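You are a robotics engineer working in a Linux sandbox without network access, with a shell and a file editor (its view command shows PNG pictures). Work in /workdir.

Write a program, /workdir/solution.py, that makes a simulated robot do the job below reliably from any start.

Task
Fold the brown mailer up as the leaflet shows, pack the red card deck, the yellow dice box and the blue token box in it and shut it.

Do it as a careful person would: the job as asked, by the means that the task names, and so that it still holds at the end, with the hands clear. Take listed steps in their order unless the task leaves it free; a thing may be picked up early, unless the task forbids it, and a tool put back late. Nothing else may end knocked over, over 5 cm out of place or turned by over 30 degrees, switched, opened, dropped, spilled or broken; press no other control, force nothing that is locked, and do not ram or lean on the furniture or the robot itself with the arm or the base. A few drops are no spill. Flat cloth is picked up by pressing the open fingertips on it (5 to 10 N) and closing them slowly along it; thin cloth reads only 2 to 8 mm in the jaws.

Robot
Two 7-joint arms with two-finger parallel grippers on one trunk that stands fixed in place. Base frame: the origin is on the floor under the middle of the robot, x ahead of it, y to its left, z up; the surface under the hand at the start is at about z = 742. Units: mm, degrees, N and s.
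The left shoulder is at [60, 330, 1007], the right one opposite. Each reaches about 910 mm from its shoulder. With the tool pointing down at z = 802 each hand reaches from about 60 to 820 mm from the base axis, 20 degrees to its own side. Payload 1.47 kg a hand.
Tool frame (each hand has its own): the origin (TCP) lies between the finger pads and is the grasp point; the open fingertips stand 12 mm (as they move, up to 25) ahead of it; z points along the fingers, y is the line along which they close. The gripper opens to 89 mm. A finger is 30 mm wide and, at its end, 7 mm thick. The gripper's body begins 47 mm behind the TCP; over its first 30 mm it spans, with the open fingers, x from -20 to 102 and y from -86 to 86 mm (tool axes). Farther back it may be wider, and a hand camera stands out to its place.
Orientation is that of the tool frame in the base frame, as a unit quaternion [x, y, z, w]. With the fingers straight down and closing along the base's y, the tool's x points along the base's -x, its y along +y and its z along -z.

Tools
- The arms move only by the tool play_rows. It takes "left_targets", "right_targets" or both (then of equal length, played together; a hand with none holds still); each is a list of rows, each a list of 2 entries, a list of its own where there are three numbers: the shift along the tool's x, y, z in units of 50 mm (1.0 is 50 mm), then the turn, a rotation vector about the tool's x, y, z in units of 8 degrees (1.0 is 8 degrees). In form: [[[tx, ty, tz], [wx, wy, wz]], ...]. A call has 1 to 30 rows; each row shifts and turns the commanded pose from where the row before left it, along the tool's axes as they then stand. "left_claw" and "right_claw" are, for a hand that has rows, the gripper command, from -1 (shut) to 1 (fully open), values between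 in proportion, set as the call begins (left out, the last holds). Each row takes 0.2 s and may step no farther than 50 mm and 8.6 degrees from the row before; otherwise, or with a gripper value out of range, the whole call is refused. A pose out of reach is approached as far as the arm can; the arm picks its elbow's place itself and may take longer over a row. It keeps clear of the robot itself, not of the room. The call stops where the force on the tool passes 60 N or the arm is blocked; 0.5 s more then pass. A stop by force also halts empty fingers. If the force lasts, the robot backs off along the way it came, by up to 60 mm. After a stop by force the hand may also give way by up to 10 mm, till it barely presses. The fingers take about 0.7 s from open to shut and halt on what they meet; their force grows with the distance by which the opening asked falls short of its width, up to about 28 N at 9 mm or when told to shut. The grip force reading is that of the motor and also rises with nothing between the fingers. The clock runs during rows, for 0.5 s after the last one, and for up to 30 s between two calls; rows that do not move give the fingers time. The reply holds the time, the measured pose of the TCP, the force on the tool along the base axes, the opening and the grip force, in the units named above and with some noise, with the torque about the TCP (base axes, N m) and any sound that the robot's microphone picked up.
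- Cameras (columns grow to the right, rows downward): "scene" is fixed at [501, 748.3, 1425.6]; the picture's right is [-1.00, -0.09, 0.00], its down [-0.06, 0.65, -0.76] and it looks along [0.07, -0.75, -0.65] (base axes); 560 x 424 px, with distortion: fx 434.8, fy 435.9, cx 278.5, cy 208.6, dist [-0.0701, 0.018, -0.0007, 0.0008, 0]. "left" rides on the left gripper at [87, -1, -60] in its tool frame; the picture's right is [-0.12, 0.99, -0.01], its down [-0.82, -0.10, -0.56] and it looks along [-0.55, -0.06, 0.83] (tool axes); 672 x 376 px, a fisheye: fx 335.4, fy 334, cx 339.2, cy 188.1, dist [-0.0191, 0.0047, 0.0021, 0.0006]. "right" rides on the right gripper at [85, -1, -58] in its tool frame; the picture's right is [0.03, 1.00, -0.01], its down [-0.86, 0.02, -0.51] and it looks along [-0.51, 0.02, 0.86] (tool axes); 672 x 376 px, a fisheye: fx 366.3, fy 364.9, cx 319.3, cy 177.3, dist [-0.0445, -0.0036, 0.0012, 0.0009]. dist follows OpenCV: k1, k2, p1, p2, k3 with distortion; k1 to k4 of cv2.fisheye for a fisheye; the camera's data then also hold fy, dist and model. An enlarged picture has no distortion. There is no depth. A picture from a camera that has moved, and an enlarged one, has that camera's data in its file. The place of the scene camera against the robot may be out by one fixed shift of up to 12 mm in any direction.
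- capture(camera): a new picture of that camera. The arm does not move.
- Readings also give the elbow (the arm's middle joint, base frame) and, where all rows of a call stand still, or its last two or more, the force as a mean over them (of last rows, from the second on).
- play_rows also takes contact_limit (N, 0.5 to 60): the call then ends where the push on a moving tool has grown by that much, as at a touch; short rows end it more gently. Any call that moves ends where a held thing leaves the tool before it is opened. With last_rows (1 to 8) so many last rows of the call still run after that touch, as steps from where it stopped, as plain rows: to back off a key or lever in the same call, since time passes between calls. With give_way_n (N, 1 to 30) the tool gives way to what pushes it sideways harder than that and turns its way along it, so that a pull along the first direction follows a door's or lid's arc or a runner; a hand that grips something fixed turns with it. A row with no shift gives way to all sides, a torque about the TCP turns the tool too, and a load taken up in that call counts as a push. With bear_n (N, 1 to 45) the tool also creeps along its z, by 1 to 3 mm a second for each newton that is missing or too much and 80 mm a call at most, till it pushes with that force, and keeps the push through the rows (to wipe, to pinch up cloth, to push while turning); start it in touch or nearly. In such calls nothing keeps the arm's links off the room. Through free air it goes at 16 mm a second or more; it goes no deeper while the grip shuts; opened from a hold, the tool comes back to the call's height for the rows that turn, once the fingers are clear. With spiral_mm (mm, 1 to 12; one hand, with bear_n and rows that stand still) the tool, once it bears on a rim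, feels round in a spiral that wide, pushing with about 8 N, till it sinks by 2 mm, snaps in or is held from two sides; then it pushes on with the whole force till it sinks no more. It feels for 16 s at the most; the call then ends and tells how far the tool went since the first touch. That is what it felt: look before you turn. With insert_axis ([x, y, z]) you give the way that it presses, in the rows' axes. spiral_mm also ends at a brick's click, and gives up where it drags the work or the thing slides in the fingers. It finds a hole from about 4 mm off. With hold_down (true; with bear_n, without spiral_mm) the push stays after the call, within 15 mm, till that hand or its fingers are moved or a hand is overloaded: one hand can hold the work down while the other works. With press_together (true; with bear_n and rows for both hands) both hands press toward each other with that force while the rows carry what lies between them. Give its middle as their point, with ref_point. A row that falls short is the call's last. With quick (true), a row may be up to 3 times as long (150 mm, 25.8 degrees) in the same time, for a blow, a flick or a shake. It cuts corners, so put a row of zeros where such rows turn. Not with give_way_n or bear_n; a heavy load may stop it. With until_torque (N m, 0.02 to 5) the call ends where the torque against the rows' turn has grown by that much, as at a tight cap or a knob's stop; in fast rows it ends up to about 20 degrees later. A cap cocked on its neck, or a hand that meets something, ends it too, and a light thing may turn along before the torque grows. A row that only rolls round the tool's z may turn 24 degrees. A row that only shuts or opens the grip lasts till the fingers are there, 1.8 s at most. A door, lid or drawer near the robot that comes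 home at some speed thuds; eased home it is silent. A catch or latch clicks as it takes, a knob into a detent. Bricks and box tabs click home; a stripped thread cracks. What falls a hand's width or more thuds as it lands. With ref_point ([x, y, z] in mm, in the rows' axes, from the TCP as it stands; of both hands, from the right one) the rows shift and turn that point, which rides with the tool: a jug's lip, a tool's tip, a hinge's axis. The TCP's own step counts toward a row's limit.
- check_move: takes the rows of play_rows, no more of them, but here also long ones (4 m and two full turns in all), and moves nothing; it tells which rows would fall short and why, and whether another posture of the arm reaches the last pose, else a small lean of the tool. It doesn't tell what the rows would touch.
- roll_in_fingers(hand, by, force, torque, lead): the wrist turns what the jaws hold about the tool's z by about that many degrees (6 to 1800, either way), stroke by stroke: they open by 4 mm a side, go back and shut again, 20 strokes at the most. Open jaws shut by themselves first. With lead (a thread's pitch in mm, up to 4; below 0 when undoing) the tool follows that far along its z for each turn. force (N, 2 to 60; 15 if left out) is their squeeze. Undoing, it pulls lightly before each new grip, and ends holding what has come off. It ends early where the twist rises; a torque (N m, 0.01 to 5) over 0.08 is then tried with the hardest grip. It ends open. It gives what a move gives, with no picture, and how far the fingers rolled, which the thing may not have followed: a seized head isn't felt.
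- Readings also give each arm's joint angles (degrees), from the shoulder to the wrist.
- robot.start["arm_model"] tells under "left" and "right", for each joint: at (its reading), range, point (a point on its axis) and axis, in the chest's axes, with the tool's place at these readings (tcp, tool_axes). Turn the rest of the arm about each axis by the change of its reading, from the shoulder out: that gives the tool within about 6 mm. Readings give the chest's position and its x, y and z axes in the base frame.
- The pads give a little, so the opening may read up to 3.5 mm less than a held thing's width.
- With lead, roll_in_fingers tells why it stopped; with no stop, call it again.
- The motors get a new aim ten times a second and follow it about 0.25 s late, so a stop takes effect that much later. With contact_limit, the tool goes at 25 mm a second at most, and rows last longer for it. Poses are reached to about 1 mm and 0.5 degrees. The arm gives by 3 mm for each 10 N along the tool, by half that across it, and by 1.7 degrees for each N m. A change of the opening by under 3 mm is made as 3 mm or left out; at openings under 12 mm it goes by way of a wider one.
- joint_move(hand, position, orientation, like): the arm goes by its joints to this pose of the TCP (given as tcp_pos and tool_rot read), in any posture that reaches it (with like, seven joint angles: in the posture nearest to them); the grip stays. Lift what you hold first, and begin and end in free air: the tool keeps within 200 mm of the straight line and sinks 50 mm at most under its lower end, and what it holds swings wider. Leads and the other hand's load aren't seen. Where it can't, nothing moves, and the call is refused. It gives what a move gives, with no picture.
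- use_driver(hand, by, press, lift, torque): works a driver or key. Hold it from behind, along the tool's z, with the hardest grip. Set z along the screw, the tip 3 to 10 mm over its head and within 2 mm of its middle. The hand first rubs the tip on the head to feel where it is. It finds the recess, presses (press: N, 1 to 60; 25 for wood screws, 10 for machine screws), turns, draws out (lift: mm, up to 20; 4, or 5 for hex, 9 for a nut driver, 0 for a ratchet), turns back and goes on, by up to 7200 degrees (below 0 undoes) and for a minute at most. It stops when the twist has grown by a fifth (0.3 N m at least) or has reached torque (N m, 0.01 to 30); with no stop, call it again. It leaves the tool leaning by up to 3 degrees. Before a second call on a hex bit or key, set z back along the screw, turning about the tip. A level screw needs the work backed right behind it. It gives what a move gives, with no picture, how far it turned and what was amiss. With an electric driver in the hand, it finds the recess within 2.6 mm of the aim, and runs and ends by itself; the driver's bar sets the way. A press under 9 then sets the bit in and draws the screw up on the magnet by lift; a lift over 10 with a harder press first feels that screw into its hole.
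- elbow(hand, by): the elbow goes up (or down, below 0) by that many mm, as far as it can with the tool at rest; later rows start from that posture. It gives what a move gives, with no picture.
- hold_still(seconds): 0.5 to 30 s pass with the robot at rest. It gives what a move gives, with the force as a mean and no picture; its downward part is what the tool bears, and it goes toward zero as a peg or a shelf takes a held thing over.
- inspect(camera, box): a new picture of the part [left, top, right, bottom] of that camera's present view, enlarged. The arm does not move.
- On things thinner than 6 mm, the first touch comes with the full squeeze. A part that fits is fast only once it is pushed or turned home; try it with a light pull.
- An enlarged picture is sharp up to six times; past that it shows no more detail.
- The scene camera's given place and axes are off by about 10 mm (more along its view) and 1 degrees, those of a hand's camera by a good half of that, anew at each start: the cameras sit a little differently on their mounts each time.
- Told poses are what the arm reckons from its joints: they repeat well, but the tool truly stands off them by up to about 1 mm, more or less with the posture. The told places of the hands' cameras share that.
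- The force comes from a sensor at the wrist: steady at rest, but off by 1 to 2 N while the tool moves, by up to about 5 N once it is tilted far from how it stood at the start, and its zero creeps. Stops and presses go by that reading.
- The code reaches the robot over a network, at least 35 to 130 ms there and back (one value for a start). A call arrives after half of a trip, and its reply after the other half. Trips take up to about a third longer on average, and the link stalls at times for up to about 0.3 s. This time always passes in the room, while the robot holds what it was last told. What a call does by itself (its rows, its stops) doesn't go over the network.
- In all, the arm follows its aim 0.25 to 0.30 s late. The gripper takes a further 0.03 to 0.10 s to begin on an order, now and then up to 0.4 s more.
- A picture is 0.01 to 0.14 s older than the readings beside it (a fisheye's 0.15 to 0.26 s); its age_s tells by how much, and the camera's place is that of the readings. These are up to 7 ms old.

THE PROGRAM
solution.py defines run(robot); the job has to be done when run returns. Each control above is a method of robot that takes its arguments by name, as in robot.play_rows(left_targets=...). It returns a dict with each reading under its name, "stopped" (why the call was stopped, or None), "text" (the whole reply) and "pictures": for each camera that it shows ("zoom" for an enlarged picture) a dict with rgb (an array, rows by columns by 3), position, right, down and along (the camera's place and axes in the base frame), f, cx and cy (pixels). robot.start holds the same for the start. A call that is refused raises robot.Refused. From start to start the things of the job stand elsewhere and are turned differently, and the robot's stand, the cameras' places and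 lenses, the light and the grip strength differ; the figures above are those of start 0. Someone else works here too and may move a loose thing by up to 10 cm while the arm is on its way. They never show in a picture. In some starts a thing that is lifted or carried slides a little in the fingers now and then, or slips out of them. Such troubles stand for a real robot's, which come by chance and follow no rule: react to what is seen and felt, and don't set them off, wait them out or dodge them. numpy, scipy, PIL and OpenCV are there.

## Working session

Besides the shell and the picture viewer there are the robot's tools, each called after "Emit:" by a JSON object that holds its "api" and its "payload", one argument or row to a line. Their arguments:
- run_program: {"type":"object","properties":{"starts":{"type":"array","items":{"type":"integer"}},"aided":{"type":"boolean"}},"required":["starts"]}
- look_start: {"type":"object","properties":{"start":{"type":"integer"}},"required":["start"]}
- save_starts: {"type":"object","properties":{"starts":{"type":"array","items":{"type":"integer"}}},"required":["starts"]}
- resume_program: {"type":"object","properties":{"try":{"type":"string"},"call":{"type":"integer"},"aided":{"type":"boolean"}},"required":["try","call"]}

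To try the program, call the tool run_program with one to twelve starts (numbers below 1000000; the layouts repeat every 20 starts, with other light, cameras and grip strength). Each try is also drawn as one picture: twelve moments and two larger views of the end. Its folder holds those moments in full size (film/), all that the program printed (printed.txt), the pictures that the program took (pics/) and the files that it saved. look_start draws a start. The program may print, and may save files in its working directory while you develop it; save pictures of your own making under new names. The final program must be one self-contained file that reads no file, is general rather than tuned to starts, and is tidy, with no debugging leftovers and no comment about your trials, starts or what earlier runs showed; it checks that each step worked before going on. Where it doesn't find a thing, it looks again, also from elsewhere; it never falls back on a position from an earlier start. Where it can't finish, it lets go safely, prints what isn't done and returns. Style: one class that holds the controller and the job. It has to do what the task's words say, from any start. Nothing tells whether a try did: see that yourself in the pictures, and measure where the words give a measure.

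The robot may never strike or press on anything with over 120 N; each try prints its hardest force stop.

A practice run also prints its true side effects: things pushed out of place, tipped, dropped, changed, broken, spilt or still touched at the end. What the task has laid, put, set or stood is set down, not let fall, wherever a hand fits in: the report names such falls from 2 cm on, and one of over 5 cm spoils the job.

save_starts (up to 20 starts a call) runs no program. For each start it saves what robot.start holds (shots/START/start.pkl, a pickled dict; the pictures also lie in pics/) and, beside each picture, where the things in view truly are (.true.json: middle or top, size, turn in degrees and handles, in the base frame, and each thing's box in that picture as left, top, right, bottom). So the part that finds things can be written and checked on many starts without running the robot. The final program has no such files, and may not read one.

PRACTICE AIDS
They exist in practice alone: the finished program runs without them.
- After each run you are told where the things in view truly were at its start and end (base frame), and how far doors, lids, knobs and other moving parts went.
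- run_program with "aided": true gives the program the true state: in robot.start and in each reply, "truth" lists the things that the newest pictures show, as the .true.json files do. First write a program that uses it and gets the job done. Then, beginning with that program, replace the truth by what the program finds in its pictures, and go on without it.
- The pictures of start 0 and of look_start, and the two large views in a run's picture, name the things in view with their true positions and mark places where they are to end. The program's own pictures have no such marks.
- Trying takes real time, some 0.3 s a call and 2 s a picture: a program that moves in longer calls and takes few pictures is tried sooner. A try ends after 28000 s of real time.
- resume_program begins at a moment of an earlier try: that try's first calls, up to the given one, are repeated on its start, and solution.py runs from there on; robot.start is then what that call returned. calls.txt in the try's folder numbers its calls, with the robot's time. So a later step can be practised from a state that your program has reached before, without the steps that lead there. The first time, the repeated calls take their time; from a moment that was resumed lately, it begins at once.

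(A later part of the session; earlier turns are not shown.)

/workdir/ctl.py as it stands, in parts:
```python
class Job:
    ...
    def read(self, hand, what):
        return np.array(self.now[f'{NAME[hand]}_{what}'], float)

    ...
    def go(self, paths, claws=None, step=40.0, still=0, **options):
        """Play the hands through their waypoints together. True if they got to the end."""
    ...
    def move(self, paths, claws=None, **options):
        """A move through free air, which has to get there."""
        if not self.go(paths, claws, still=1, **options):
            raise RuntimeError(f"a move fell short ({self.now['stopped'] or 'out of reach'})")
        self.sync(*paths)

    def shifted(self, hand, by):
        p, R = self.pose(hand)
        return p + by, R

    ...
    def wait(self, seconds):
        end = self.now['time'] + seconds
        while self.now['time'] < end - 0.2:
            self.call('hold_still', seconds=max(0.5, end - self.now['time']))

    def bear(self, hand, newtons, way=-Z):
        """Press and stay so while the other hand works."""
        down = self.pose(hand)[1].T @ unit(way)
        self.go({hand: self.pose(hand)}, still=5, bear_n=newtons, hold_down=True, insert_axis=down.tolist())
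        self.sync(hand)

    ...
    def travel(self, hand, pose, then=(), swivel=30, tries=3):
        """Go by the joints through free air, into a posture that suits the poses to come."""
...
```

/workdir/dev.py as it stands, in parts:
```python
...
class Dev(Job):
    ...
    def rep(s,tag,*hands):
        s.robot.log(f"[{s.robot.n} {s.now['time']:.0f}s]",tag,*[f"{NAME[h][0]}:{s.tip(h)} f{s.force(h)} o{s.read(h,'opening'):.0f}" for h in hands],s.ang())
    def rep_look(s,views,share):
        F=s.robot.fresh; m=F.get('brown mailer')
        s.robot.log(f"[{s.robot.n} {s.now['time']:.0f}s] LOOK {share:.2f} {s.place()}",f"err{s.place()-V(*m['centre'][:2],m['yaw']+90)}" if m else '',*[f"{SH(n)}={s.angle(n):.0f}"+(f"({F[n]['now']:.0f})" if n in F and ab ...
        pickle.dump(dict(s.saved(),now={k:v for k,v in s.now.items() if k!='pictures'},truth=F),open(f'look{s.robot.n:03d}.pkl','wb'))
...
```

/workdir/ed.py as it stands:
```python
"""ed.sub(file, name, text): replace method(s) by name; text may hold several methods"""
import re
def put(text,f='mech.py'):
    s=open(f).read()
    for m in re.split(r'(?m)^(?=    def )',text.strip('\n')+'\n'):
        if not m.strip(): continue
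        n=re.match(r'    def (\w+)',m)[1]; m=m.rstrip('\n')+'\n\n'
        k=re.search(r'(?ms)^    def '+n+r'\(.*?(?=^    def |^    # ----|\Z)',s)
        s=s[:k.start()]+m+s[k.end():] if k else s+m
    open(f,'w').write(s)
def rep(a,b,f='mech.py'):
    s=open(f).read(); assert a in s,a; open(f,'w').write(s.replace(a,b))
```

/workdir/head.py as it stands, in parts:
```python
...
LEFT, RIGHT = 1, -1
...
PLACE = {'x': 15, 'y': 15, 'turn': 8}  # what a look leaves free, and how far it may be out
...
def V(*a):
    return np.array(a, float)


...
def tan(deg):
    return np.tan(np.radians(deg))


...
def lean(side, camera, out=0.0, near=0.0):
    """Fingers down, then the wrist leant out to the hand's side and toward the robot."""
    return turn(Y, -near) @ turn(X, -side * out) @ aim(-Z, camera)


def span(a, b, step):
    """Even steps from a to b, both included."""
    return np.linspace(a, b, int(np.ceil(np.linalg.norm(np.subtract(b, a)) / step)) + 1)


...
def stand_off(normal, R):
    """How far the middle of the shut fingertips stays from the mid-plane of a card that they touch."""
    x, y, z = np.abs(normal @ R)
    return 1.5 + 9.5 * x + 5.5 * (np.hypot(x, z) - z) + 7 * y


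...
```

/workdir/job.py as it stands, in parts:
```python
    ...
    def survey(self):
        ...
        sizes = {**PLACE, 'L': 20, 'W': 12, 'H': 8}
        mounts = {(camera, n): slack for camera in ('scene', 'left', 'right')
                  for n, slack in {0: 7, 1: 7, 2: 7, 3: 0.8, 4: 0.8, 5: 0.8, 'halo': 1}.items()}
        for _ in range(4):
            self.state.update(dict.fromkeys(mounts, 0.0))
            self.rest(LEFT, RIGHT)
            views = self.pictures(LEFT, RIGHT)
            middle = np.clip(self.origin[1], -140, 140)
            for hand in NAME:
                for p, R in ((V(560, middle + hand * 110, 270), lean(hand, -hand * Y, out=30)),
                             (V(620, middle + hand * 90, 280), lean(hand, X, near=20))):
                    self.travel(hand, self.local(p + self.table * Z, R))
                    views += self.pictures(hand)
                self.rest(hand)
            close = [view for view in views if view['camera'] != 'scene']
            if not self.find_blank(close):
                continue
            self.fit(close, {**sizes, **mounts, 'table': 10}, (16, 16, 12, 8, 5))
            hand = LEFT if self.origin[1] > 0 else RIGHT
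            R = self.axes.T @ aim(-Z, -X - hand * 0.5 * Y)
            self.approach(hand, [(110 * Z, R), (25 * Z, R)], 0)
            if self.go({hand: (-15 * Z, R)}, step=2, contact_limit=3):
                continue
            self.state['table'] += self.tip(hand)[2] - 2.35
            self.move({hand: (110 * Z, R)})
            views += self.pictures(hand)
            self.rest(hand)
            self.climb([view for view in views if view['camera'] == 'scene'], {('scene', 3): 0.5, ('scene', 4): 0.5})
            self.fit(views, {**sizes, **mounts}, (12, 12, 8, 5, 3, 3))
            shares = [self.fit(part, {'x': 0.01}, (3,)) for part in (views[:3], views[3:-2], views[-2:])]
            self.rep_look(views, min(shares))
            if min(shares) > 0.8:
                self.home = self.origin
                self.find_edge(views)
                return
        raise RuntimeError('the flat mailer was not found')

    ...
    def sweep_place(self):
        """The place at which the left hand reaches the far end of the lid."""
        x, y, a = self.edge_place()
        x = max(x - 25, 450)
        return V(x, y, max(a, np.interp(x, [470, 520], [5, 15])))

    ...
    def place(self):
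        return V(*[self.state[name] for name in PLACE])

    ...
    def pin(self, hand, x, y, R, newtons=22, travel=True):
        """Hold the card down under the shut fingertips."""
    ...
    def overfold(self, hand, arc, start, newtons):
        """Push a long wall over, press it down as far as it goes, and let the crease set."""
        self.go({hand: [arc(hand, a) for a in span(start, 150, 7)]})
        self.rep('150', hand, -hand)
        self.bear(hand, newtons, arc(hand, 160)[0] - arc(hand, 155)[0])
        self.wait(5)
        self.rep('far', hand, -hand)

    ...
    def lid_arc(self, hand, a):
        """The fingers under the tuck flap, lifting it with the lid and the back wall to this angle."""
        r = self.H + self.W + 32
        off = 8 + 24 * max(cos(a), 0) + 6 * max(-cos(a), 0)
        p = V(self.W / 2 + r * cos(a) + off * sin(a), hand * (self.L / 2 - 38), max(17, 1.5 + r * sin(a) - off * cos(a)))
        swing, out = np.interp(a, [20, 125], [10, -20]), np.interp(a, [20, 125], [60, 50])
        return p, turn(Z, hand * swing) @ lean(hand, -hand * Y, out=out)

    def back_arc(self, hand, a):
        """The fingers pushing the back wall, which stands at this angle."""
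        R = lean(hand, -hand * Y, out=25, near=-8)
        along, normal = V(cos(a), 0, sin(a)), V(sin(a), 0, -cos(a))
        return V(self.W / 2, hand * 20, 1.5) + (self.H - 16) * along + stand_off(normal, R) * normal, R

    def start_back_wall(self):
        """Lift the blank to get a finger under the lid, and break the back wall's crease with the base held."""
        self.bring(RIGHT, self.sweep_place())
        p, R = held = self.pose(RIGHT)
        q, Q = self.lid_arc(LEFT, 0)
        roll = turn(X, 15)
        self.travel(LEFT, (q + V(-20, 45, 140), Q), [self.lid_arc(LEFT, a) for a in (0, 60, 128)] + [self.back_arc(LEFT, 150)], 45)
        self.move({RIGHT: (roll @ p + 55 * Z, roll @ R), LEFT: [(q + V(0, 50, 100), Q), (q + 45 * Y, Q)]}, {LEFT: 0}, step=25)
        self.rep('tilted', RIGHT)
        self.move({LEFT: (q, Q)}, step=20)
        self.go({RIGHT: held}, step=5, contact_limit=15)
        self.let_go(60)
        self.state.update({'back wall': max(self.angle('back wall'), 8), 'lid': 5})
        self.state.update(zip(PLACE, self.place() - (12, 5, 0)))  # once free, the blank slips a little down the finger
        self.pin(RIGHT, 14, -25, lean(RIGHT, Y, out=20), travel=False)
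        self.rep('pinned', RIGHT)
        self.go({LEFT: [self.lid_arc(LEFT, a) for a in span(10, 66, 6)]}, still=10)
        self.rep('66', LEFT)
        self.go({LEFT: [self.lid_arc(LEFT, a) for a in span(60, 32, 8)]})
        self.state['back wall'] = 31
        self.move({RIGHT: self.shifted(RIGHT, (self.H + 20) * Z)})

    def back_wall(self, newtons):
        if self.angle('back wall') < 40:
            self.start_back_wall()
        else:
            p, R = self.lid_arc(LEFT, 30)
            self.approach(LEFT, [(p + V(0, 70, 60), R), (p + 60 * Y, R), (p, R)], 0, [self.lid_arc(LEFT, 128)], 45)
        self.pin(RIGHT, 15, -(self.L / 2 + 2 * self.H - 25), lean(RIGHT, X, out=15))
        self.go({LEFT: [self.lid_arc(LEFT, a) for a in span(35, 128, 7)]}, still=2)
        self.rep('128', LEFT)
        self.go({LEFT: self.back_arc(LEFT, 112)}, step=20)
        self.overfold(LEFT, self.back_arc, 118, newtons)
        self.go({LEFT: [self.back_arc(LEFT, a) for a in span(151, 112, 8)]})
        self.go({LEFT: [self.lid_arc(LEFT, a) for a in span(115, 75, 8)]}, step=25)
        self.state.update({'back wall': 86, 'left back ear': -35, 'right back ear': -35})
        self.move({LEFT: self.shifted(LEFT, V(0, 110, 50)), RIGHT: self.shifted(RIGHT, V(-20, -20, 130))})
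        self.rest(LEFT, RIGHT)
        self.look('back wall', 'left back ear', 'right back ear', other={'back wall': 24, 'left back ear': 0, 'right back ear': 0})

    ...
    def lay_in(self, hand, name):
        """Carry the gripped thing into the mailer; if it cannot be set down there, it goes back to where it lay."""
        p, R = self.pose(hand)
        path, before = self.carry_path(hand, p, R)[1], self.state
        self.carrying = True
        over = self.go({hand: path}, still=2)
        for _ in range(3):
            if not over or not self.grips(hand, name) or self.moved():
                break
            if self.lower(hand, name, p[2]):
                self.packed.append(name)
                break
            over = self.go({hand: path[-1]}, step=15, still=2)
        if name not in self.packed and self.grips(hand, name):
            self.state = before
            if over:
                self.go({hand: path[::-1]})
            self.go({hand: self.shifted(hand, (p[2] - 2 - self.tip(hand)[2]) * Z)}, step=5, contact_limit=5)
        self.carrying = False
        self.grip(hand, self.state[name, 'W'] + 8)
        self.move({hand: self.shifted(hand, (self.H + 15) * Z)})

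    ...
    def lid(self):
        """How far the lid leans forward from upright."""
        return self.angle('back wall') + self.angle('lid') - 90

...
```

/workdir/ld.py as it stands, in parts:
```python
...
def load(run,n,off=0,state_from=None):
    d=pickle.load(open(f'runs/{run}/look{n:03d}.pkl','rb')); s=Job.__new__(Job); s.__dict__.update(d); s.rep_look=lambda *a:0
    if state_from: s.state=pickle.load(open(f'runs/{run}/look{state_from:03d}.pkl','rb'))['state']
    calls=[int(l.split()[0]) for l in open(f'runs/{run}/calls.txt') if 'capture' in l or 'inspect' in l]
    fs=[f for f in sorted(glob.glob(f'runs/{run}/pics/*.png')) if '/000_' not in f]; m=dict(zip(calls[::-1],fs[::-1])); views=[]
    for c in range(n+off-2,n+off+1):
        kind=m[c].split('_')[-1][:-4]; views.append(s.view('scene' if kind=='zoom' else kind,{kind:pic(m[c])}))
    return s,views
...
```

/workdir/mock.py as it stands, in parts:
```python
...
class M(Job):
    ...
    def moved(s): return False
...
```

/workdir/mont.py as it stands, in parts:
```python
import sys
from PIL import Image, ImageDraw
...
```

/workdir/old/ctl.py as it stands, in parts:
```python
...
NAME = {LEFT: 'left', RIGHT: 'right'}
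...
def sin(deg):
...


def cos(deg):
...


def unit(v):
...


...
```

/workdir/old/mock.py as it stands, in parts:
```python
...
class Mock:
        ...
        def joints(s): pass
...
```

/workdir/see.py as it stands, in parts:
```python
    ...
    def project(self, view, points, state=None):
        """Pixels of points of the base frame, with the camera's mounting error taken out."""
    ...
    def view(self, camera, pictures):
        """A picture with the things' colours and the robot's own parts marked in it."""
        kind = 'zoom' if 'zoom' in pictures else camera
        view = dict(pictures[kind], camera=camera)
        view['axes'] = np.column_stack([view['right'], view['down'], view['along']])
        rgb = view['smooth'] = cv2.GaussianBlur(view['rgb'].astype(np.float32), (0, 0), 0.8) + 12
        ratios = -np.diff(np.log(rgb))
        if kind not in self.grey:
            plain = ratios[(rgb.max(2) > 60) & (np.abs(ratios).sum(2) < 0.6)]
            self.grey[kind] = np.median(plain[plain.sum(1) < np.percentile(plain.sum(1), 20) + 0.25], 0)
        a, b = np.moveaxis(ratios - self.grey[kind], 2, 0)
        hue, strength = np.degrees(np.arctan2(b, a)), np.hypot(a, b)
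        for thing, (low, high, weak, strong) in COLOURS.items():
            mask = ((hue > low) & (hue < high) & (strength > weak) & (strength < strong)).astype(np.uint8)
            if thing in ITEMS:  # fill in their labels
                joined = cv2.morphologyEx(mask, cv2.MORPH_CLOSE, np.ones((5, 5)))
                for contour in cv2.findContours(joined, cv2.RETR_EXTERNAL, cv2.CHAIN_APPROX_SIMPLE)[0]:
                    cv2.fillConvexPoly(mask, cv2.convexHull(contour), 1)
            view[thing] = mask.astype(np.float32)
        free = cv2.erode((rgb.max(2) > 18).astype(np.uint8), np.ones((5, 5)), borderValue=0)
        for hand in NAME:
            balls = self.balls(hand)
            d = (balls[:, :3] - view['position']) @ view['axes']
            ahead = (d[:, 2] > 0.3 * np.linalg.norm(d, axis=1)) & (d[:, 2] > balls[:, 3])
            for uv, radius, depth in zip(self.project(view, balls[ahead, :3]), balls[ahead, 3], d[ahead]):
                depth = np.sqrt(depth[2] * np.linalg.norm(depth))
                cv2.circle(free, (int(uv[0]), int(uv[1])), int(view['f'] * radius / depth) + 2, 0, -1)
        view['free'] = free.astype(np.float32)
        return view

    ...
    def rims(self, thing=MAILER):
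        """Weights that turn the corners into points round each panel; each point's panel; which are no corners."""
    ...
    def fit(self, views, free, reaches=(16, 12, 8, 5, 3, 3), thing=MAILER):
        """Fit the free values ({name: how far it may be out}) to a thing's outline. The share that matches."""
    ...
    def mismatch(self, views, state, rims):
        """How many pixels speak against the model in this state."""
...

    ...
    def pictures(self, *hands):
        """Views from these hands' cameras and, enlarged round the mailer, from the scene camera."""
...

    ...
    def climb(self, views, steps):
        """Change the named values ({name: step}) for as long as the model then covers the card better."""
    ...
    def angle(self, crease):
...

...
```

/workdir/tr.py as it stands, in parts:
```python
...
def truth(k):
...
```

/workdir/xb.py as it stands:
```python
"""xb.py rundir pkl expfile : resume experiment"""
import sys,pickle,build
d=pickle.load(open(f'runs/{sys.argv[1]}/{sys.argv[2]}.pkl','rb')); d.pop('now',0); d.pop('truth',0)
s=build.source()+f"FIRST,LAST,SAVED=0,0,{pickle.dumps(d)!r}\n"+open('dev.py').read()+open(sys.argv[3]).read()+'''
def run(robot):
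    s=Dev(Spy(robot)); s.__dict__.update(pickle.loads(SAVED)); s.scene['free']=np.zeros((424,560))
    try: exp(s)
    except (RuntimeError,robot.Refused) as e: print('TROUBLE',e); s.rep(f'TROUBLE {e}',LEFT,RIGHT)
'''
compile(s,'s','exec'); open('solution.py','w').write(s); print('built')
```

```bash
cd /workdir; sed -n 106,114p runs/066_start44/calls.txt; cat > x1.py <<'E'
def exp(s):
    s.holder=None
    s.state.update({'back wall': 8, 'lid': 5})
    s.state.update(zip(PLACE, s.place() - (8, 3, 0)))
    s.pin(RIGHT, -15, -(s.L / 2 + 2 * s.H - 25), lean(RIGHT, X, out=15), 28); s.rep('pinned',RIGHT)
    for a0,a1 in ((10,30),(36,66),(72,100),(106,128)):
        s.go({LEFT: [s.lid_arc(LEFT, a) for a in span(a0, a1, 6)]}); s.rep(str(a1),LEFT,RIGHT)
    s.go({LEFT: s.back_arc(LEFT, 112)}, step=20)
    s.overfold(LEFT, s.back_arc, 118, 32)
    print(open('log.txt').read())
E
python3 xb.py 066_start44 look106 x1.py
```

```text
106 151.0 s inspect
107 153.7 s joint_move
108 156.0 s play_rows
109 157.4 s play_rows
110 160.1 s play_rows
111 161.3 s play_rows
112 163.0 s play_rows
113 165.2 s play_rows
114 167.0 s play_rows
built
```

Emit:
{"api": "resume_program", "payload": {
  "try": "066_start44",
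  "call": 112,
  "aided": true
}}

```text
start 44: the program ran to its end; ended at 196 s after 15 calls; force stops 0; side effects: order is still touched; order right inner is still touched; picture: runs/076_start44/film.png
truly, at the start (base frame, mm): brown mailer middle [586.0, 144.0, 743.0], turned -89.0 degrees; red card deck middle [473.0, -225.0, 750.0], turned 118.0 degrees; brown mailer inside top [591.0, 144.0, 745.0], turned -89.0 degrees; yellow dice box middle [685.0, -250.0, 750.0], turned -68.0 degrees; blue token box middle [714.0, 395.0, 750.0], turned -130.0 degrees; brown mailer front wall middle [491.0, 142.0, 743.0], turned to 0.0 degrees (shut 90.0, open 0.0); brown mailer left front ear middle [490.0, 256.0, 743.0], turned to -0.0 degrees (shut 90.0, open 0.0); brown mailer right inner wall middle [590.0, -56.0, 743.0], turned to 0.0 degrees (shut 90.0, open 0.0); energy drink can middle [457.0, -413.0, 803.0], turned -53.0 degrees; brown mailer right front ear middle [494.0, 27.0, 743.0], turned to -0.0 degrees (shut 90.0, open 0.0); brown mailer right wall top middle [590.0, -19.0, 743.0], turned to 0.0 degrees (shut 90.0, open 0.0); brown mailer left outer wall middle [584.0, 269.0, 743.0], turned to -0.0 degrees (shut 90.0, open 0.0); brown mailer right outer wall middle [589.0, 18.0, 743.0], turned to -0.0 degrees (shut 90.0, open 0.0); brown mailer left wall top middle [583.0, 307.0, 743.0], turned to 0.0 degrees (shut 90.0, open 0.0); brown mailer left inner wall middle [582.0, 344.0, 743.0], turned to 0.0 degrees (shut 90.0, open 0.0); brown mailer back wall middle [682.0, 146.0, 743.0], turned to -0.0 degrees (shut 90.0, open 0.0)
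truly, at the end (base frame, mm): brown mailer middle [454.0, 137.0, 743.0], turned -84.0 degrees; red card deck middle [538.0, -244.0, 750.0], turned 118.0 degrees; brown mailer inside top [459.0, 137.0, 745.0], turned -84.0 degrees; yellow dice box middle [685.0, -250.0, 750.0], turned -68.0 degrees; blue token box middle [714.0, 395.0, 750.0], turned -130.0 degrees; brown mailer right inner wall middle [474.0, -62.0, 743.0], turned to 0.1 degrees (shut 90.0, open 0.0); brown mailer right wall top middle [470.0, -26.0, 743.0], turned to -0.1 degrees (shut 90.0, open 0.0); brown mailer front wall middle [395.0, 131.0, 777.0], turned to 93.7 degrees (shut 90.0, open 0.0); brown mailer right outer wall middle [466.0, 12.0, 743.0], turned to -0.0 degrees (shut 90.0, open 0.0); brown mailer back wall middle [550.0, 146.0, 744.0], turned to 0.1 degrees (shut 90.0, open 0.0); brown mailer left outer wall middle [442.0, 261.0, 744.0], turned to 0.0 degrees (shut 90.0, open 0.0); brown mailer right front ear middle [387.0, 22.0, 777.0], turned to -43.4 degrees (shut 90.0, open 0.0); brown mailer left front ear middle [366.0, 236.0, 777.0], turned to -43.3 degrees (shut 90.0, open 0.0); brown mailer left back ear middle [537.0, 260.0, 744.0], turned to -0.0 degrees (shut 90.0, open 0.0); brown mailer left wall top middle [438.0, 299.0, 744.0], turned to 0.3 degrees (shut 90.0, open 0.0); brown mailer right back ear middle [559.0, 32.0, 744.0], turned to 1.2 degrees (shut 90.0, open 0.0)
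truly, parts that move: brown mailer front wall turns from 90 (shut) to 0 (open) degrees: 0 at the start, 0 to 161.9 on the way, 93.7 at the end; brown mailer left front ear turns from 90 (shut) to 0 (open) degrees: -0 at the start, -78.9 to -0 on the way, -43.3 at the end; brown mailer right inner wall turns from 90 (shut) to 0 (open) degrees: 0 at the start, -0.1 to 6.4 on the way, 0.1 at the end; brown mailer right front ear turns from 90 (shut) to 0 (open) degrees: -0 at the start, -78.9 to -0 on the way, -43.4 at the end; brown mailer right wall top turns from 90 (shut) to 0 (open) degrees: 0 at the start, -0.4 to 6.3 on the way, -0.1 at the end; brown mailer left outer wall turns from 90 (shut) to 0 (open) degrees: -0 at the start, -0 to 0.2 on the way, 0 at the end; brown mailer right outer wall turns from 90 (shut) to 0 (open) degrees: -0 at the start, -0 to 4.9 on the way, -0 at the end; brown mailer left wall top turns from 90 (shut) to 0 (open) degrees: 0 at the start, 0 to 0.3 on the way, 0.3 at the end
[7 170s] LOOK 0.80 [459.  133.3   4.1] err[ 5.  -0.7 -0.9] FW=97 BW=6 L=1(4) LFE=-44 RIW=-1(2) RLW=-5(1) RFE=-44 RBE=-5(0)
[7 170s] pinned r:[ -16.3 -200.     2. ] f[-9.5 -6.9 26.2] o0 BW=4 L=4 RFE=-44 RIW=2 ROW=2 RWT=2 M=[-5.   1.1 14.5] 1 t5
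[8 178s] 30 l:[268.8  52.7  87.8] f[-1.5  1.4 -2.8] o0 r:[ -16.1 -199.7    1.9] f[-10.   -7.3  28.7] o0 BW=8 FW=94 L=7 RFE=-44 RIW=6 ROW=5 RWT=6 M=[-5.3 -3.9 44.5] 2 t18
[9 180s] 66 l:[170.   52.4 198.7] f[-1.7  1.4 -1.8] o0 r:[ -15.1 -198.7    1.7] f[-7.5 -5.1 28.4] o0 FW=94 RFE=-43 M=[-4.7  4.1  1.5] 2 t0
[10 182s] 100 l:[ 32.9  52.9 222.5] f[-2.   2.  -1.1] o0 r:[ -15.1 -198.7    1.7] f[-7.7 -5.4 29.4] o0 FW=94 LFE=-43 RFE=-43 M=[-4.7  4.1  1.5] 2 t0
[11 184s] 128 l:[-66.4  52.1 185.2] f[-2.5  2.2 -0.5] o0 r:[ -15.1 -198.7    1.7] f[-7.5 -5.2 28.4] o0 FW=94 LFE=-43 RFE=-43 M=[-4.7  4.1  1.5] 2 t0
[13 189s] 150 l:[20.1 20.5 35.8] f[-1.1  0.7 -1. ] o0 r:[ -15.1 -198.7    1.7] f[-7.2 -4.9 28.2] o0 FW=94 LFE=-43 RFE=-43 M=[-4.7  4.1  1.5] 2 t0
[15 196s] far l:[ 4.  20.5  7.8] f[ 0.   2.7 33. ] o0 r:[ -15.1 -198.7    1.7] f[-6.5 -4.6 27.3] o0 FW=94 LFE=-43 RFE=-43 M=[-4.7  4.1  0.5] 2 t0
```

```bash
cd /workdir && cat > x1.py <<'E'
def exp(s):
    def M(n='brown mailer'):
        m=s.robot.fresh.get(n); return V(*(s.axes.T@(V(*m['centre'])-s.origin)),m.get('yaw',0)+90-s.state['turn']) if m else V(999,0,0,0)
    s.go({LEFT:s.shifted(LEFT,8*X)},{LEFT:16})
    s.travel(RIGHT,(V(15,-202,125),lean(RIGHT, X, out=15)))
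    s.pictures(LEFT)
    for i in range(40):
        s.wait(4); d=M()
        if i%8==0 or abs(d).max()>15: print(i,s.now['time'],d,M('tuck flap')[:3])
        if abs(d).max()>15: break
    s.wait(1); s.rep('after',LEFT,RIGHT)
    print(open('log.txt').read()[-600:])
E
python3 xb.py 066_start44 look118 x1.py
```

```text
built
```

Emit:
{"api": "resume_program", "payload": {
  "try": "066_start44",
  "call": 121,
  "aided": true
}}

```text
start 44: the program ran to its end; ended at 367 s after 46 calls; force stops 0; side effects: order flap is still touched; picture: runs/077_start44/film.png
truly, at the start (base frame, mm): brown mailer middle [586.0, 144.0, 743.0], turned -89.0 degrees; red card deck middle [473.0, -225.0, 750.0], turned 118.0 degrees; brown mailer inside top [591.0, 144.0, 745.0], turned -89.0 degrees; yellow dice box middle [685.0, -250.0, 750.0], turned -68.0 degrees; blue token box middle [714.0, 395.0, 750.0], turned -130.0 degrees; brown mailer front wall middle [491.0, 142.0, 743.0], turned to 0.0 degrees (shut 90.0, open 0.0); brown mailer left front ear middle [490.0, 256.0, 743.0], turned to -0.0 degrees (shut 90.0, open 0.0); brown mailer right inner wall middle [590.0, -56.0, 743.0], turned to 0.0 degrees (shut 90.0, open 0.0); energy drink can middle [457.0, -413.0, 803.0], turned -53.0 degrees; brown mailer right front ear middle [494.0, 27.0, 743.0], turned to -0.0 degrees (shut 90.0, open 0.0); brown mailer right wall top middle [590.0, -19.0, 743.0], turned to 0.0 degrees (shut 90.0, open 0.0); brown mailer left outer wall middle [584.0, 269.0, 743.0], turned to -0.0 degrees (shut 90.0, open 0.0); brown mailer right outer wall middle [589.0, 18.0, 743.0], turned to -0.0 degrees (shut 90.0, open 0.0); brown mailer left wall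 top middle [583.0, 307.0, 743.0], turned to 0.0 degrees (shut 90.0, open 0.0); brown mailer left inner wall middle [582.0, 344.0, 743.0], turned to 0.0 degrees (shut 90.0, open 0.0); brown mailer back wall middle [682.0, 146.0, 743.0], turned to -0.0 degrees (shut 90.0, open 0.0)
truly, at the end (base frame, mm): brown mailer middle [453.0, 135.0, 744.0], turned -87.0 degrees; red card deck middle [538.0, -244.0, 750.0], turned 118.0 degrees; brown mailer inside top [458.0, 135.0, 745.0], turned -87.0 degrees; yellow dice box middle [685.0, -250.0, 750.0], turned -68.0 degrees; blue token box middle [714.0, 395.0, 750.0], turned -130.0 degrees; brown mailer tuck flap middle [700.0, 148.0, 858.0], turned to 1.6 degrees (shut 90.0, open 0.0); brown mailer left lid wing middle [618.0, 249.0, 810.0], turned to 1.2 degrees (shut 90.0, open 0.0); brown mailer lid middle [624.0, 144.0, 810.0], turned to 1.8 degrees (shut 90.0, open 0.0); brown mailer right inner wall middle [464.0, -65.0, 745.0], turned to 1.1 degrees (shut 90.0, open 0.0); brown mailer right wall top middle [462.0, -28.0, 744.0], turned to 1.0 degrees (shut 90.0, open 0.0); brown mailer right outer wall middle [460.0, 10.0, 744.0], turned to 0.1 degrees (shut 90.0, open 0.0); brown mailer right back ear middle [549.0, 25.0, 760.0], turned to 0.1 degrees (shut 90.0, open 0.0); brown mailer right front ear middle [381.0, 23.0, 777.0], turned to -43.4 degrees (shut 90.0, open 0.0); brown mailer right lid wing middle [630.0, 39.0, 810.0], turned to 0.6 degrees (shut 90.0, open 0.0); brown mailer left back ear middle [536.0, 254.0, 760.0], turned to 0.1 degrees (shut 90.0, open 0.0); brown mailer back wall middle [544.0, 140.0, 761.0], turned to 30.2 degrees (shut 90.0, open 0.0)
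truly, parts that move: brown mailer front wall turns from 90 (shut) to 0 (open) degrees: 0 at the start, 0 to 93.8 on the way, 93.8 at the end; brown mailer left front ear turns from 90 (shut) to 0 (open) degrees: -0 at the start, -43.4 to -0 on the way, -43.4 at the end; brown mailer right inner wall turns from 90 (shut) to 0 (open) degrees: 0 at the start, 0 to 1.2 on the way, 1.1 at the end; brown mailer right front ear turns from 90 (shut) to 0 (open) degrees: -0 at the start, -43.5 to -0 on the way, -43.4 at the end; brown mailer right wall top turns from 90 (shut) to 0 (open) degrees: 0 at the start, 0 to 1.1 on the way, 1 at the end; brown mailer left outer wall turns from 90 (shut) to 0 (open) degrees: -0 at the start, -0 to -0 on the way, -0 at the end; brown mailer right outer wall turns from 90 (shut) to 0 (open) degrees: -0 at the start, -0 to 0.2 on the way, 0.1 at the end; brown mailer left wall top turns from 90 (shut) to 0 (open) degrees: 0 at the start, 0 to 0 on the way, 0 at the end
0 186.2 [-5.6 -2.5  1.5 -1.3] [241.8  -7.1 116.5]
8 223.1 [-5.6 -2.5  1.5 -1.3] [241.7  -8.1 116.5]
16 259.9 [-5.6 -2.5  1.5 -1.3] [241.7  -8.1 116.5]
24 296.7 [-5.6 -2.5  1.5 -1.3] [241.7  -8.1 115.5]
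32 333.4 [-5.6 -2.5  1.5 -1.3] [241.7  -8.1 115.5]
[46 367s] after l:[271.5  50.9  94.2] f[-1.7  1.6 -1.9] o16 r:[  14.9 -201.9  125.3] f[ 0.3  0.7 -0.1] o0 BW=30 L=2 RFE=-43 TF=2 M=[-5.6 -2.5  1.5] -1 t0
```

```bash
cd /workdir && cat > e70.py <<'E'
from ed import *
put('''    def pin(self, hand, x, y, R, newtons=22, way=()):
        """Hold the card down under the shut fingertips, coming by the given poses or else by the joints."""
        path = [(V(x, y, z + 1.5 + stand_off(Z, R)), R) for z in (120, 20, 10, 3)]
        if not way:
            self.travel(hand, path[0], path[-1:])
        self.move({hand: [*way, *path[1:]]}, {hand: 0})
        self.bear(hand, newtons)
        if self.moved():
            raise RuntimeError('the mailer is not where it was to be held')
''','job.py')
rep("""        self.pin(RIGHT, 14, -25, lean(RIGHT, Y, out=20), travel=False)
""","""        R = lean(RIGHT, Y, out=20)
        self.pin(RIGHT, 14, -25, R, way=[(V(14, -25, self.H + 28), R)])
""",'job.py')
rep("""        self.state['back wall'] = 31
        self.move({RIGHT: self.shifted(RIGHT, (self.H + 20) * Z)})
""","""        self.state['back wall'] = 31
""",'job.py')
rep("""        if self.angle('back wall') < 40:
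            self.start_back_wall()
        else:
""","""        way = []
        if self.angle('back wall') < 40:
            self.start_back_wall()
            way = [self.shifted(RIGHT, 20 * Z)]  # a short, low way, since the lid only lies on the finger meanwhile
        else:
""",'job.py')
rep("""        self.pin(RIGHT, 15, -(self.L / 2 + 2 * self.H - 25), lean(RIGHT, X, out=15))
""","""        self.pin(RIGHT, 15, -(self.L / 2 + 2 * self.H - 25), lean(RIGHT, Y, out=33), way=way)
""",'job.py')
rep("""        x = max(x - 25, 450)
""","""        x = max(x - 25, np.clip(x + 25, 450, 505))
""",'job.py')
rep('''"""The place at which the left hand reaches the far end of the lid."""''','''"""The place, well on the table, at which the left hand still reaches the far end of the lid."""''','job.py')
E
python3 e70.py && time OMP_NUM_THREADS=1 python3 mock.py "range(20)" 2 v
```

```text
0 192 red[476. 301.]>[620. 345.]@front wall blu[ 754. -122.]>[ 730. -275.]@front wall
1 147
2 154
3 204 blu[826.  52.]>[680. 195.]@front wall yel[ 468. -482.]>[ 445. -540.]@front wall red[ 626. -414.]>[ 645. -470.]@front wall
4 166 red[ 473. -225.]>[ 535. -245.]@front wall
5 161
6 208 yel[788.  15.]>[725.  80.]@front wall red[ 525. -533.]>[ 510. -565.]@front wall blu[ 556. -422.]>[ 365. -530.]@front wall
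7 205 yel[624. 408.]>[625. 440.]@front wall blu[774. -74.]>[ 745. -145.]@front wall blu[ 745. -145.]>[ 695. -100.]@back wall
8 171 red[682. 248.]>[705. 250.]@front wall
9 170 yel[ 515. -329.]>[ 515. -410.]@front wall
10 147
11 188 yel[ 849. -301.]>[ 755. -285.]@front wall yel[ 755. -285.]>[ 715. -250.]@back wall
12 170 blu[ 638. -293.]>[ 555. -400.]@front wall
13 166 red[ 532. -316.]>[ 530. -355.]@front wall
14 155
15 214 blu[766. 222.]>[705. 190.]@front wall red[ 657. -430.]>[ 665. -455.]@front wall yel[ 475. -411.]>[ 370. -470.]@front wall
16 184 yel[ 532. -520.]>[ 620. -475.]@front wall red[664. 124.]>[690. 140.]@front wall
17 203 blu[ 657. -134.]>[ 700. -165.]@front wall yel[832.  37.]>[775. -55.]@front wall red[739. 499.]>[700. 490.]@front wall
18 166 yel[ 573. -216.]>[ 555. -260.]@front wall
19 204 yel[637. 132.]>[725.  85.]@front wall red[ 524. -528.]>[ 515. -565.]@front wall blu[ 623. -437.]>[ 645. -465.]@front wall
194 slide.go stray -2  n=2 [17, 19]
197 slide.move stray -2  n=1 [19]
356 front_wall.approach LJ4 -1  n=1 [13]
356 front_wall.approach Ltab -5  n=13 [0, 1, 3, 6, 8, 9]
356 front_wall.approach Rtab -5  n=7 [2, 4, 5, 7, 14, 17]
358 front_wall.go Ltab -5  n=13 [0, 1, 3, 6, 8, 9]
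358 front_wall.go Rtab -5  n=7 [2, 4, 5, 7, 14, 17]
388 start_back_wall.move Ldis -19  n=1 [19]
388 start_back_wall.move stray -55  n=7 [6, 13, 0, 8, 16, 19]
390 start_back_wall.move Ldis -8  n=1 [19]
390 start_back_wall.move stray -42  n=3 [6, 13, 0]
398 start_back_wall.go stray -9  n=1 [6]
419 back_wall.move Rwall -7  n=1 [14]
real	0m14.655s
user	0m27.799s
sys	0m0.310s
```

```bash
cd /workdir && python3 -c "
import pickle,numpy as np
from t1 import truth
E=pickle.load(open('edges.pkl','rb'))
for k in range(20): print(k,np.round(E[k]),truth(k)['brown mailer']['centre'][:2],end=' | ')
"; cp job.py /tmp/job.new; sed -i 's/np.clip(x + 25, 450, 505)/450/' job.py; OMP_NUM_THREADS=1 python3 mock.py "range(20)" 2 | grep back_; cp /tmp/job.new job.py
```

```text
0 [372.  12.] [495.0, 3.0] | 1 [424.   3.] [529.0, -87.0] | 2 [404.  14.] [563.0, 63.0] | 3 [458.  -8.] [553.0, -158.0] | 4 [408.   0.] [586.0, 144.0] | 5 [398.   3.] [556.0, 121.0] | 6 [414. -13.] [466.0, -199.0] | 7 [402.   3.] [551.0, 101.0] | 8 [388. -10.] [520.0, -38.0] | 9 [360.   8.] [496.0, -46.0] | 10 [392.  -6.] [478.0, -56.0] | 11 [456.  -1.] [588.0, -18.0] | 12 [394.   4.] [555.0, -46.0] | 13 [368.   5.] [457.0, 5.0] | 14 [370.  -1.] [512.0, 91.0] | 15 [370. -11.] [533.0, -137.0] | 16 [388. -11.] [499.0, -126.0] | 17 [478.   9.] [566.0, 239.0] | 18 [440.  -2.] [564.0, 108.0] | 19 [418. -12.] [480.0, -239.0] | 388 start_back_wall.move Ldis -5  n=1 [19]
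388 start_back_wall.move stray -39  n=4 [6, 13, 0, 19]
390 start_back_wall.move stray -26  n=2 [6, 13]
417 back_wall.go Lsing -1 [ -84.    8.   94.  137.   43.   53. -113.] n=1 [14]
419 back_wall.move Rwall -11  n=2 [14, 7]
420 back_wall.rest Rwall -2  n=1 [14]
```

```bash
cd /workdir && python3 - <<'E'
from ed import *
rep("np.clip(x + 25, 450, 505)","np.clip(x + 20, 450, np.interp(y, [-140, -80], [450, 505]))",'job.py')
E
OMP_NUM_THREADS=1 python3 mock.py "range(20)" 2 | grep back_; cat ov.py ld.py | head -60
```

```text
388 start_back_wall.move Ldis -5  n=1 [19]
388 start_back_wall.move stray -39  n=7 [6, 13, 0, 8, 5, 16]
390 start_back_wall.move stray -26  n=3 [6, 13, 0]
419 back_wall.move Rwall -8  n=1 [14]
"""ov.py run lookN [state_from]: overlay of masks and outline"""
from ld import *
import mont
run,n=sys.argv[1],int(sys.argv[2])
s,views=load(run,n,state_from=int(sys.argv[3]) if len(sys.argv)>3 else None); ims=[]
print({k:(v*100).round() for k,v in s.grey.items()})
for c in('scene','left','right'): print(c,V(*[s.state[c,i] for i in(0,1,2,3,4,5,'halo')]))
for v in views:
    kind='zoom' if v['camera']=='scene' else v['camera']
    mask,pts,faces,uv,nn=s.outline(v,s.state,s.rims()); miss=s.borders(v,v[MAILER],uv,nn,3)
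    r=-np.diff(np.log(v['smooth']))-s.grey[kind]; m=(cv2.erode(mask,np.ones((9,9)))*v['free'])>0
    hue=np.degrees(np.arctan2(r[...,1],r[...,0]))[m]; st=np.hypot(r[...,1],r[...,0])[m]
    print(kind,len(pts),np.mean(np.abs(np.nan_to_num(miss,nan=9))<2.5).round(2),np.percentile(hue,[10,50,90]),100*np.percentile(st,[10,50,90]))
    im=v['rgb'].copy(); Image.fromarray(im).save(f'v/{kind}0.png'); im[v[MAILER]>0]=im[v[MAILER]>0]//2+np.uint8([0,100,0]); im[v['free']<1]//=2
    for p,x in zip(uv,miss): cv2.circle(im,(int(p[0]),int(p[1])),1,(255,0,0) if not abs(x)<2.5 else (0,0,255),-1)
    Image.fromarray(im).save(f'v/{kind}.png'); ims.append(f'v/{kind}.png')
mont.mont('m.png',3,[i.replace('.png','0.png') for i in ims]+ims,0.6)
import pickle,glob,json,build,time,sys
from PIL import Image
exec(build.source())
np.set_printoptions(precision=1,suppress=True,linewidth=200)
SH=lambda n:''.join(w[0] for w in n.split()).upper()
def pic(f):
    d=json.load(open(f[:-3]+'json')); d={k:np.array(v) if isinstance(v,list) else v for k,v in d.items()}; d['rgb']=np.array(Image.open(f).convert('RGB')); return d
def load(run,n,off=0,state_from=None):
    d=pickle.load(open(f'runs/{run}/look{n:03d}.pkl','rb')); s=Job.__new__(Job); s.__dict__.update(d); s.rep_look=lambda *a:0
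    if state_from: s.state=pickle.load(open(f'runs/{run}/look{state_from:03d}.pkl','rb'))['state']
    calls=[int(l.split()[0]) for l in open(f'runs/{run}/calls.txt') if 'capture' in l or 'inspect' in l]
    fs=[f for f in sorted(glob.glob(f'runs/{run}/pics/*.png')) if '/000_' not in f]; m=dict(zip(calls[::-1],fs[::-1])); views=[]
    for c in range(n+off-2,n+off+1):
        kind=m[c].split('_')[-1][:-4]; views.append(s.view('scene' if kind=='zoom' else kind,{kind:pic(m[c])}))
    return s,views
def show(s,share):
    F=s.truth; m=F.get('brown mailer')
    print(f"{share:.2f} {s.place()}",f"err{s.place()-V(*m['centre'][:2],m['yaw']+90)} t{m['tilt']}" if m else '',*[f"{SH(n)}={s.angle(n):.0f}"+(f"({F[n]['now']:.0f})" if n in F else '') for n in blank(1,1,1) if n in F and abs(F[n]['now']-s.angle(n))>4 or n=='base' and s.angle(n)])
```

```bash
cd /workdir && cat > e71.py <<'E'
from ed import *
rep("""        for hand in NAME:
            balls = self.balls(hand)
            d = (balls[:, :3] - view['position']) @ view['axes']
            ahead = (d[:, 2] > 0.3 * np.linalg.norm(d, axis=1)) & (d[:, 2] > balls[:, 3])
            for uv, radius, depth in zip(self.project(view, balls[ahead, :3]), balls[ahead, 3], d[ahead]):
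                depth = np.sqrt(depth[2] * np.linalg.norm(depth))
                cv2.circle(free, (int(uv[0]), int(uv[1])), int(view['f'] * radius / depth) + 2, 0, -1)
        view['free'] = free.astype(np.float32)
        return view
""","""        for ring in self.robot_outlines(view):
            cv2.fillPoly(free, [ring.astype(np.int32)], 0)
        view['free'] = cv2.erode(free, np.ones((5, 5)), borderValue=0).astype(np.float32) * (camera in self.trusted)
        return view

    def robot_outlines(self, view):
        \"\"\"The outlines, in a view, of the balls that hold the arms.\"\"\"
        balls = np.vstack([self.balls(hand) for hand in NAME])
        way = balls[:, :3] - view['position']
        half, way = np.arcsin(np.minimum(balls[:, 3] / np.linalg.norm(way, axis=1), 0.9)), unit(way)
        across = unit(np.cross(way, view['down']))
        rim = np.stack([cos(a) * across + sin(a) * np.cross(way, across) for a in range(0, 360, 20)], 1)
        rays = way[:, None] + np.tan(half)[:, None, None] * rim
        return self.project(view, view['position'] + 1e3 * rays[np.arccos(way @ unit(view['along'])) - half < 1.2])
""",'see.py')
rep("""        free = cv2.erode((rgb.max(2) > 18).astype(np.uint8), np.ones((5, 5)), borderValue=0)
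""","""        free = (rgb.max(2) > 18).astype(np.uint8)
""",'see.py')
rep("""        self.carrying = False
        self.heard""","""        self.trusted = {'scene', *NAME.values()}  # the cameras whose pictures count
        self.carrying = False
        self.heard""",'ctl.py')
rep("""            self.climb([view for view in views if view['camera'] == 'scene'], {('scene', 3): 0.5, ('scene', 4): 0.5})
            self.fit(views, {**sizes, **mounts}, (12, 12, 8, 5, 3, 3))
            shares = [self.fit(part, {'x': 0.01}, (3,)) for part in (views[:3], views[3:-2], views[-2:])]
            self.rep_look(views, min(shares))
            if min(shares) > 0.8:
                self.home = self.origin
""","""            far, rims = [view for view in views if view['camera'] == 'scene'], self.rims()
            tilts = [{('scene', 3): a, ('scene', 4): b} for a in span(-2.4, 2.4, 0.81) for b in span(-2.4, 2.4, 0.81)]
            self.state.update(min(tilts, key=lambda tilt: self.mismatch(far, {**self.state, **tilt}, rims)))
            self.fit(views, {**sizes, **mounts}, (12, 12, 8, 5, 3, 3))
            *shares, from_afar = [self.fit(part, {'x': 0.01}, (3,)) for part in (close[:2], close[2:], views[-2:-1], far)]
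            self.rep(f'shares {V(*shares, from_afar) * 100}')
            self.rep_look(views, min(shares))
            if min(shares) > 0.8:  # the blank has lain still from the first picture to the last
                if from_afar < 0.6:
                    self.trusted.remove('scene')
                    views = close
                self.home = self.origin
""",'job.py')
E
python3 e71.py && python3 - <<'E'
import re
s=open('/workdir/ld.py').read()
s=s.replace("s.rep_look=lambda *a:0","s.rep_look=lambda *a:0; s.trusted={'scene','left','right'}")
open('/workdir/ld.py','w').write(s)
E
grep -n "def project" -A6 see.py | head -8; ls runs/066_start43/*.pkl
```

```text
12:    def project(self, view, points, state=None):
13-        """Pixels of points of the base frame, with the camera's mounting error taken out."""
14-        state = state or self.state
15-        fix = V(*[state.get((view['camera'], i), 0.0) for i in range(6)])
16-        d = ((points - view['position']) @ view['axes'] - fix[:3]) @ cv2.Rodrigues(np.radians(fix[3:]))[0]
17-        xy = d[..., :2] / np.maximum(d[..., 2:], 1e-3)
18-        r, k = np.linalg.norm(xy, axis=-1, keepdims=True) + 1e-9, view.get('dist')
runs/066_start43/look033.pkl
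runs/066_start43/look037.pkl
runs/066_start43/look041.pkl
runs/066_start43/look045.pkl
runs/066_start43/look049.pkl
runs/066_start43/step1.pkl
```

```bash
cd /workdir && python3 - <<'E'
from ed import *
put('''    def robot_outlines(self, view):
        """The outlines, in a view, of the balls that hold the arms."""
        middles, radii = np.hsplit(np.vstack([self.balls(hand) for hand in NAME]), [3])
        way, distances = unit(middles - view['position']), np.linalg.norm(middles - view['position'], axis=1, keepdims=True)
        half, across = np.arcsin(np.minimum(radii / distances, 0.9)), unit(np.cross(way, view['down']))
        rings = [middles + distances * np.tan(half) * (cos(a) * across + sin(a) * np.cross(way, across)) for a in range(0, 360, 20)]
        return self.project(view, np.stack(rings, 1)[np.arccos(way @ unit(view['along'])) - half[:, 0] < 1.2])
''','see.py')
E
python3 ov.py 066_start43 41 && cp m.png v/a.png && python3 ov.py 066_start34 475 && cp m.png v/b.png && python3 mont.py m.png 1 0.9 v/a.png v/b.png
```

```text
{'scene': array([7., 3.], dtype=float32), 'left': array([ 8., -5.], dtype=float32), 'right': array([ 3., -3.], dtype=float32), 'zoom': array([6., 1.], dtype=float32)}
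scene [  0.    0.    0.  -21.  -10.5   0.    0. ]
left [-0.9  0.7 -2.  -0.1 -0.2  0.   0.2]
right [-3.4 -2.7  1.7  0.2 -0.   0.3  0.1]
left 197 0.47 [63.4 65.4 67.2] [33.2 34.7 36.2]
right 204 0.61 [64.7 66.7 68.3] [36.2 38.3 40.2]
zoom 174 0.0 [-5.4 42.5 89. ] [0.4 0.9 1.3]
{'scene': array([11., -1.], dtype=float32), 'left': array([ 0., -6.], dtype=float32), 'right': array([-4., -1.], dtype=float32), 'zoom': array([10., -3.], dtype=float32)}
scene [-5.5  2.8 13.8  1.4  0.4  0.8  0.2]
left [-2.5 -0.5  2.7 -0.  -0.5 -0.   0.1]
right [ 2.9 -0.8  0.   0.1  0.6  0.2  0.1]
left 204 0.97 [46.4 53.5 56.8] [28.7 30.7 36.4]
right 147 0.65 [56.5 58.8 60.5] [41.1 43.8 45.7]
zoom 176 0.98 [17.3 52.6 55. ] [31.6 41.7 54.5]
```

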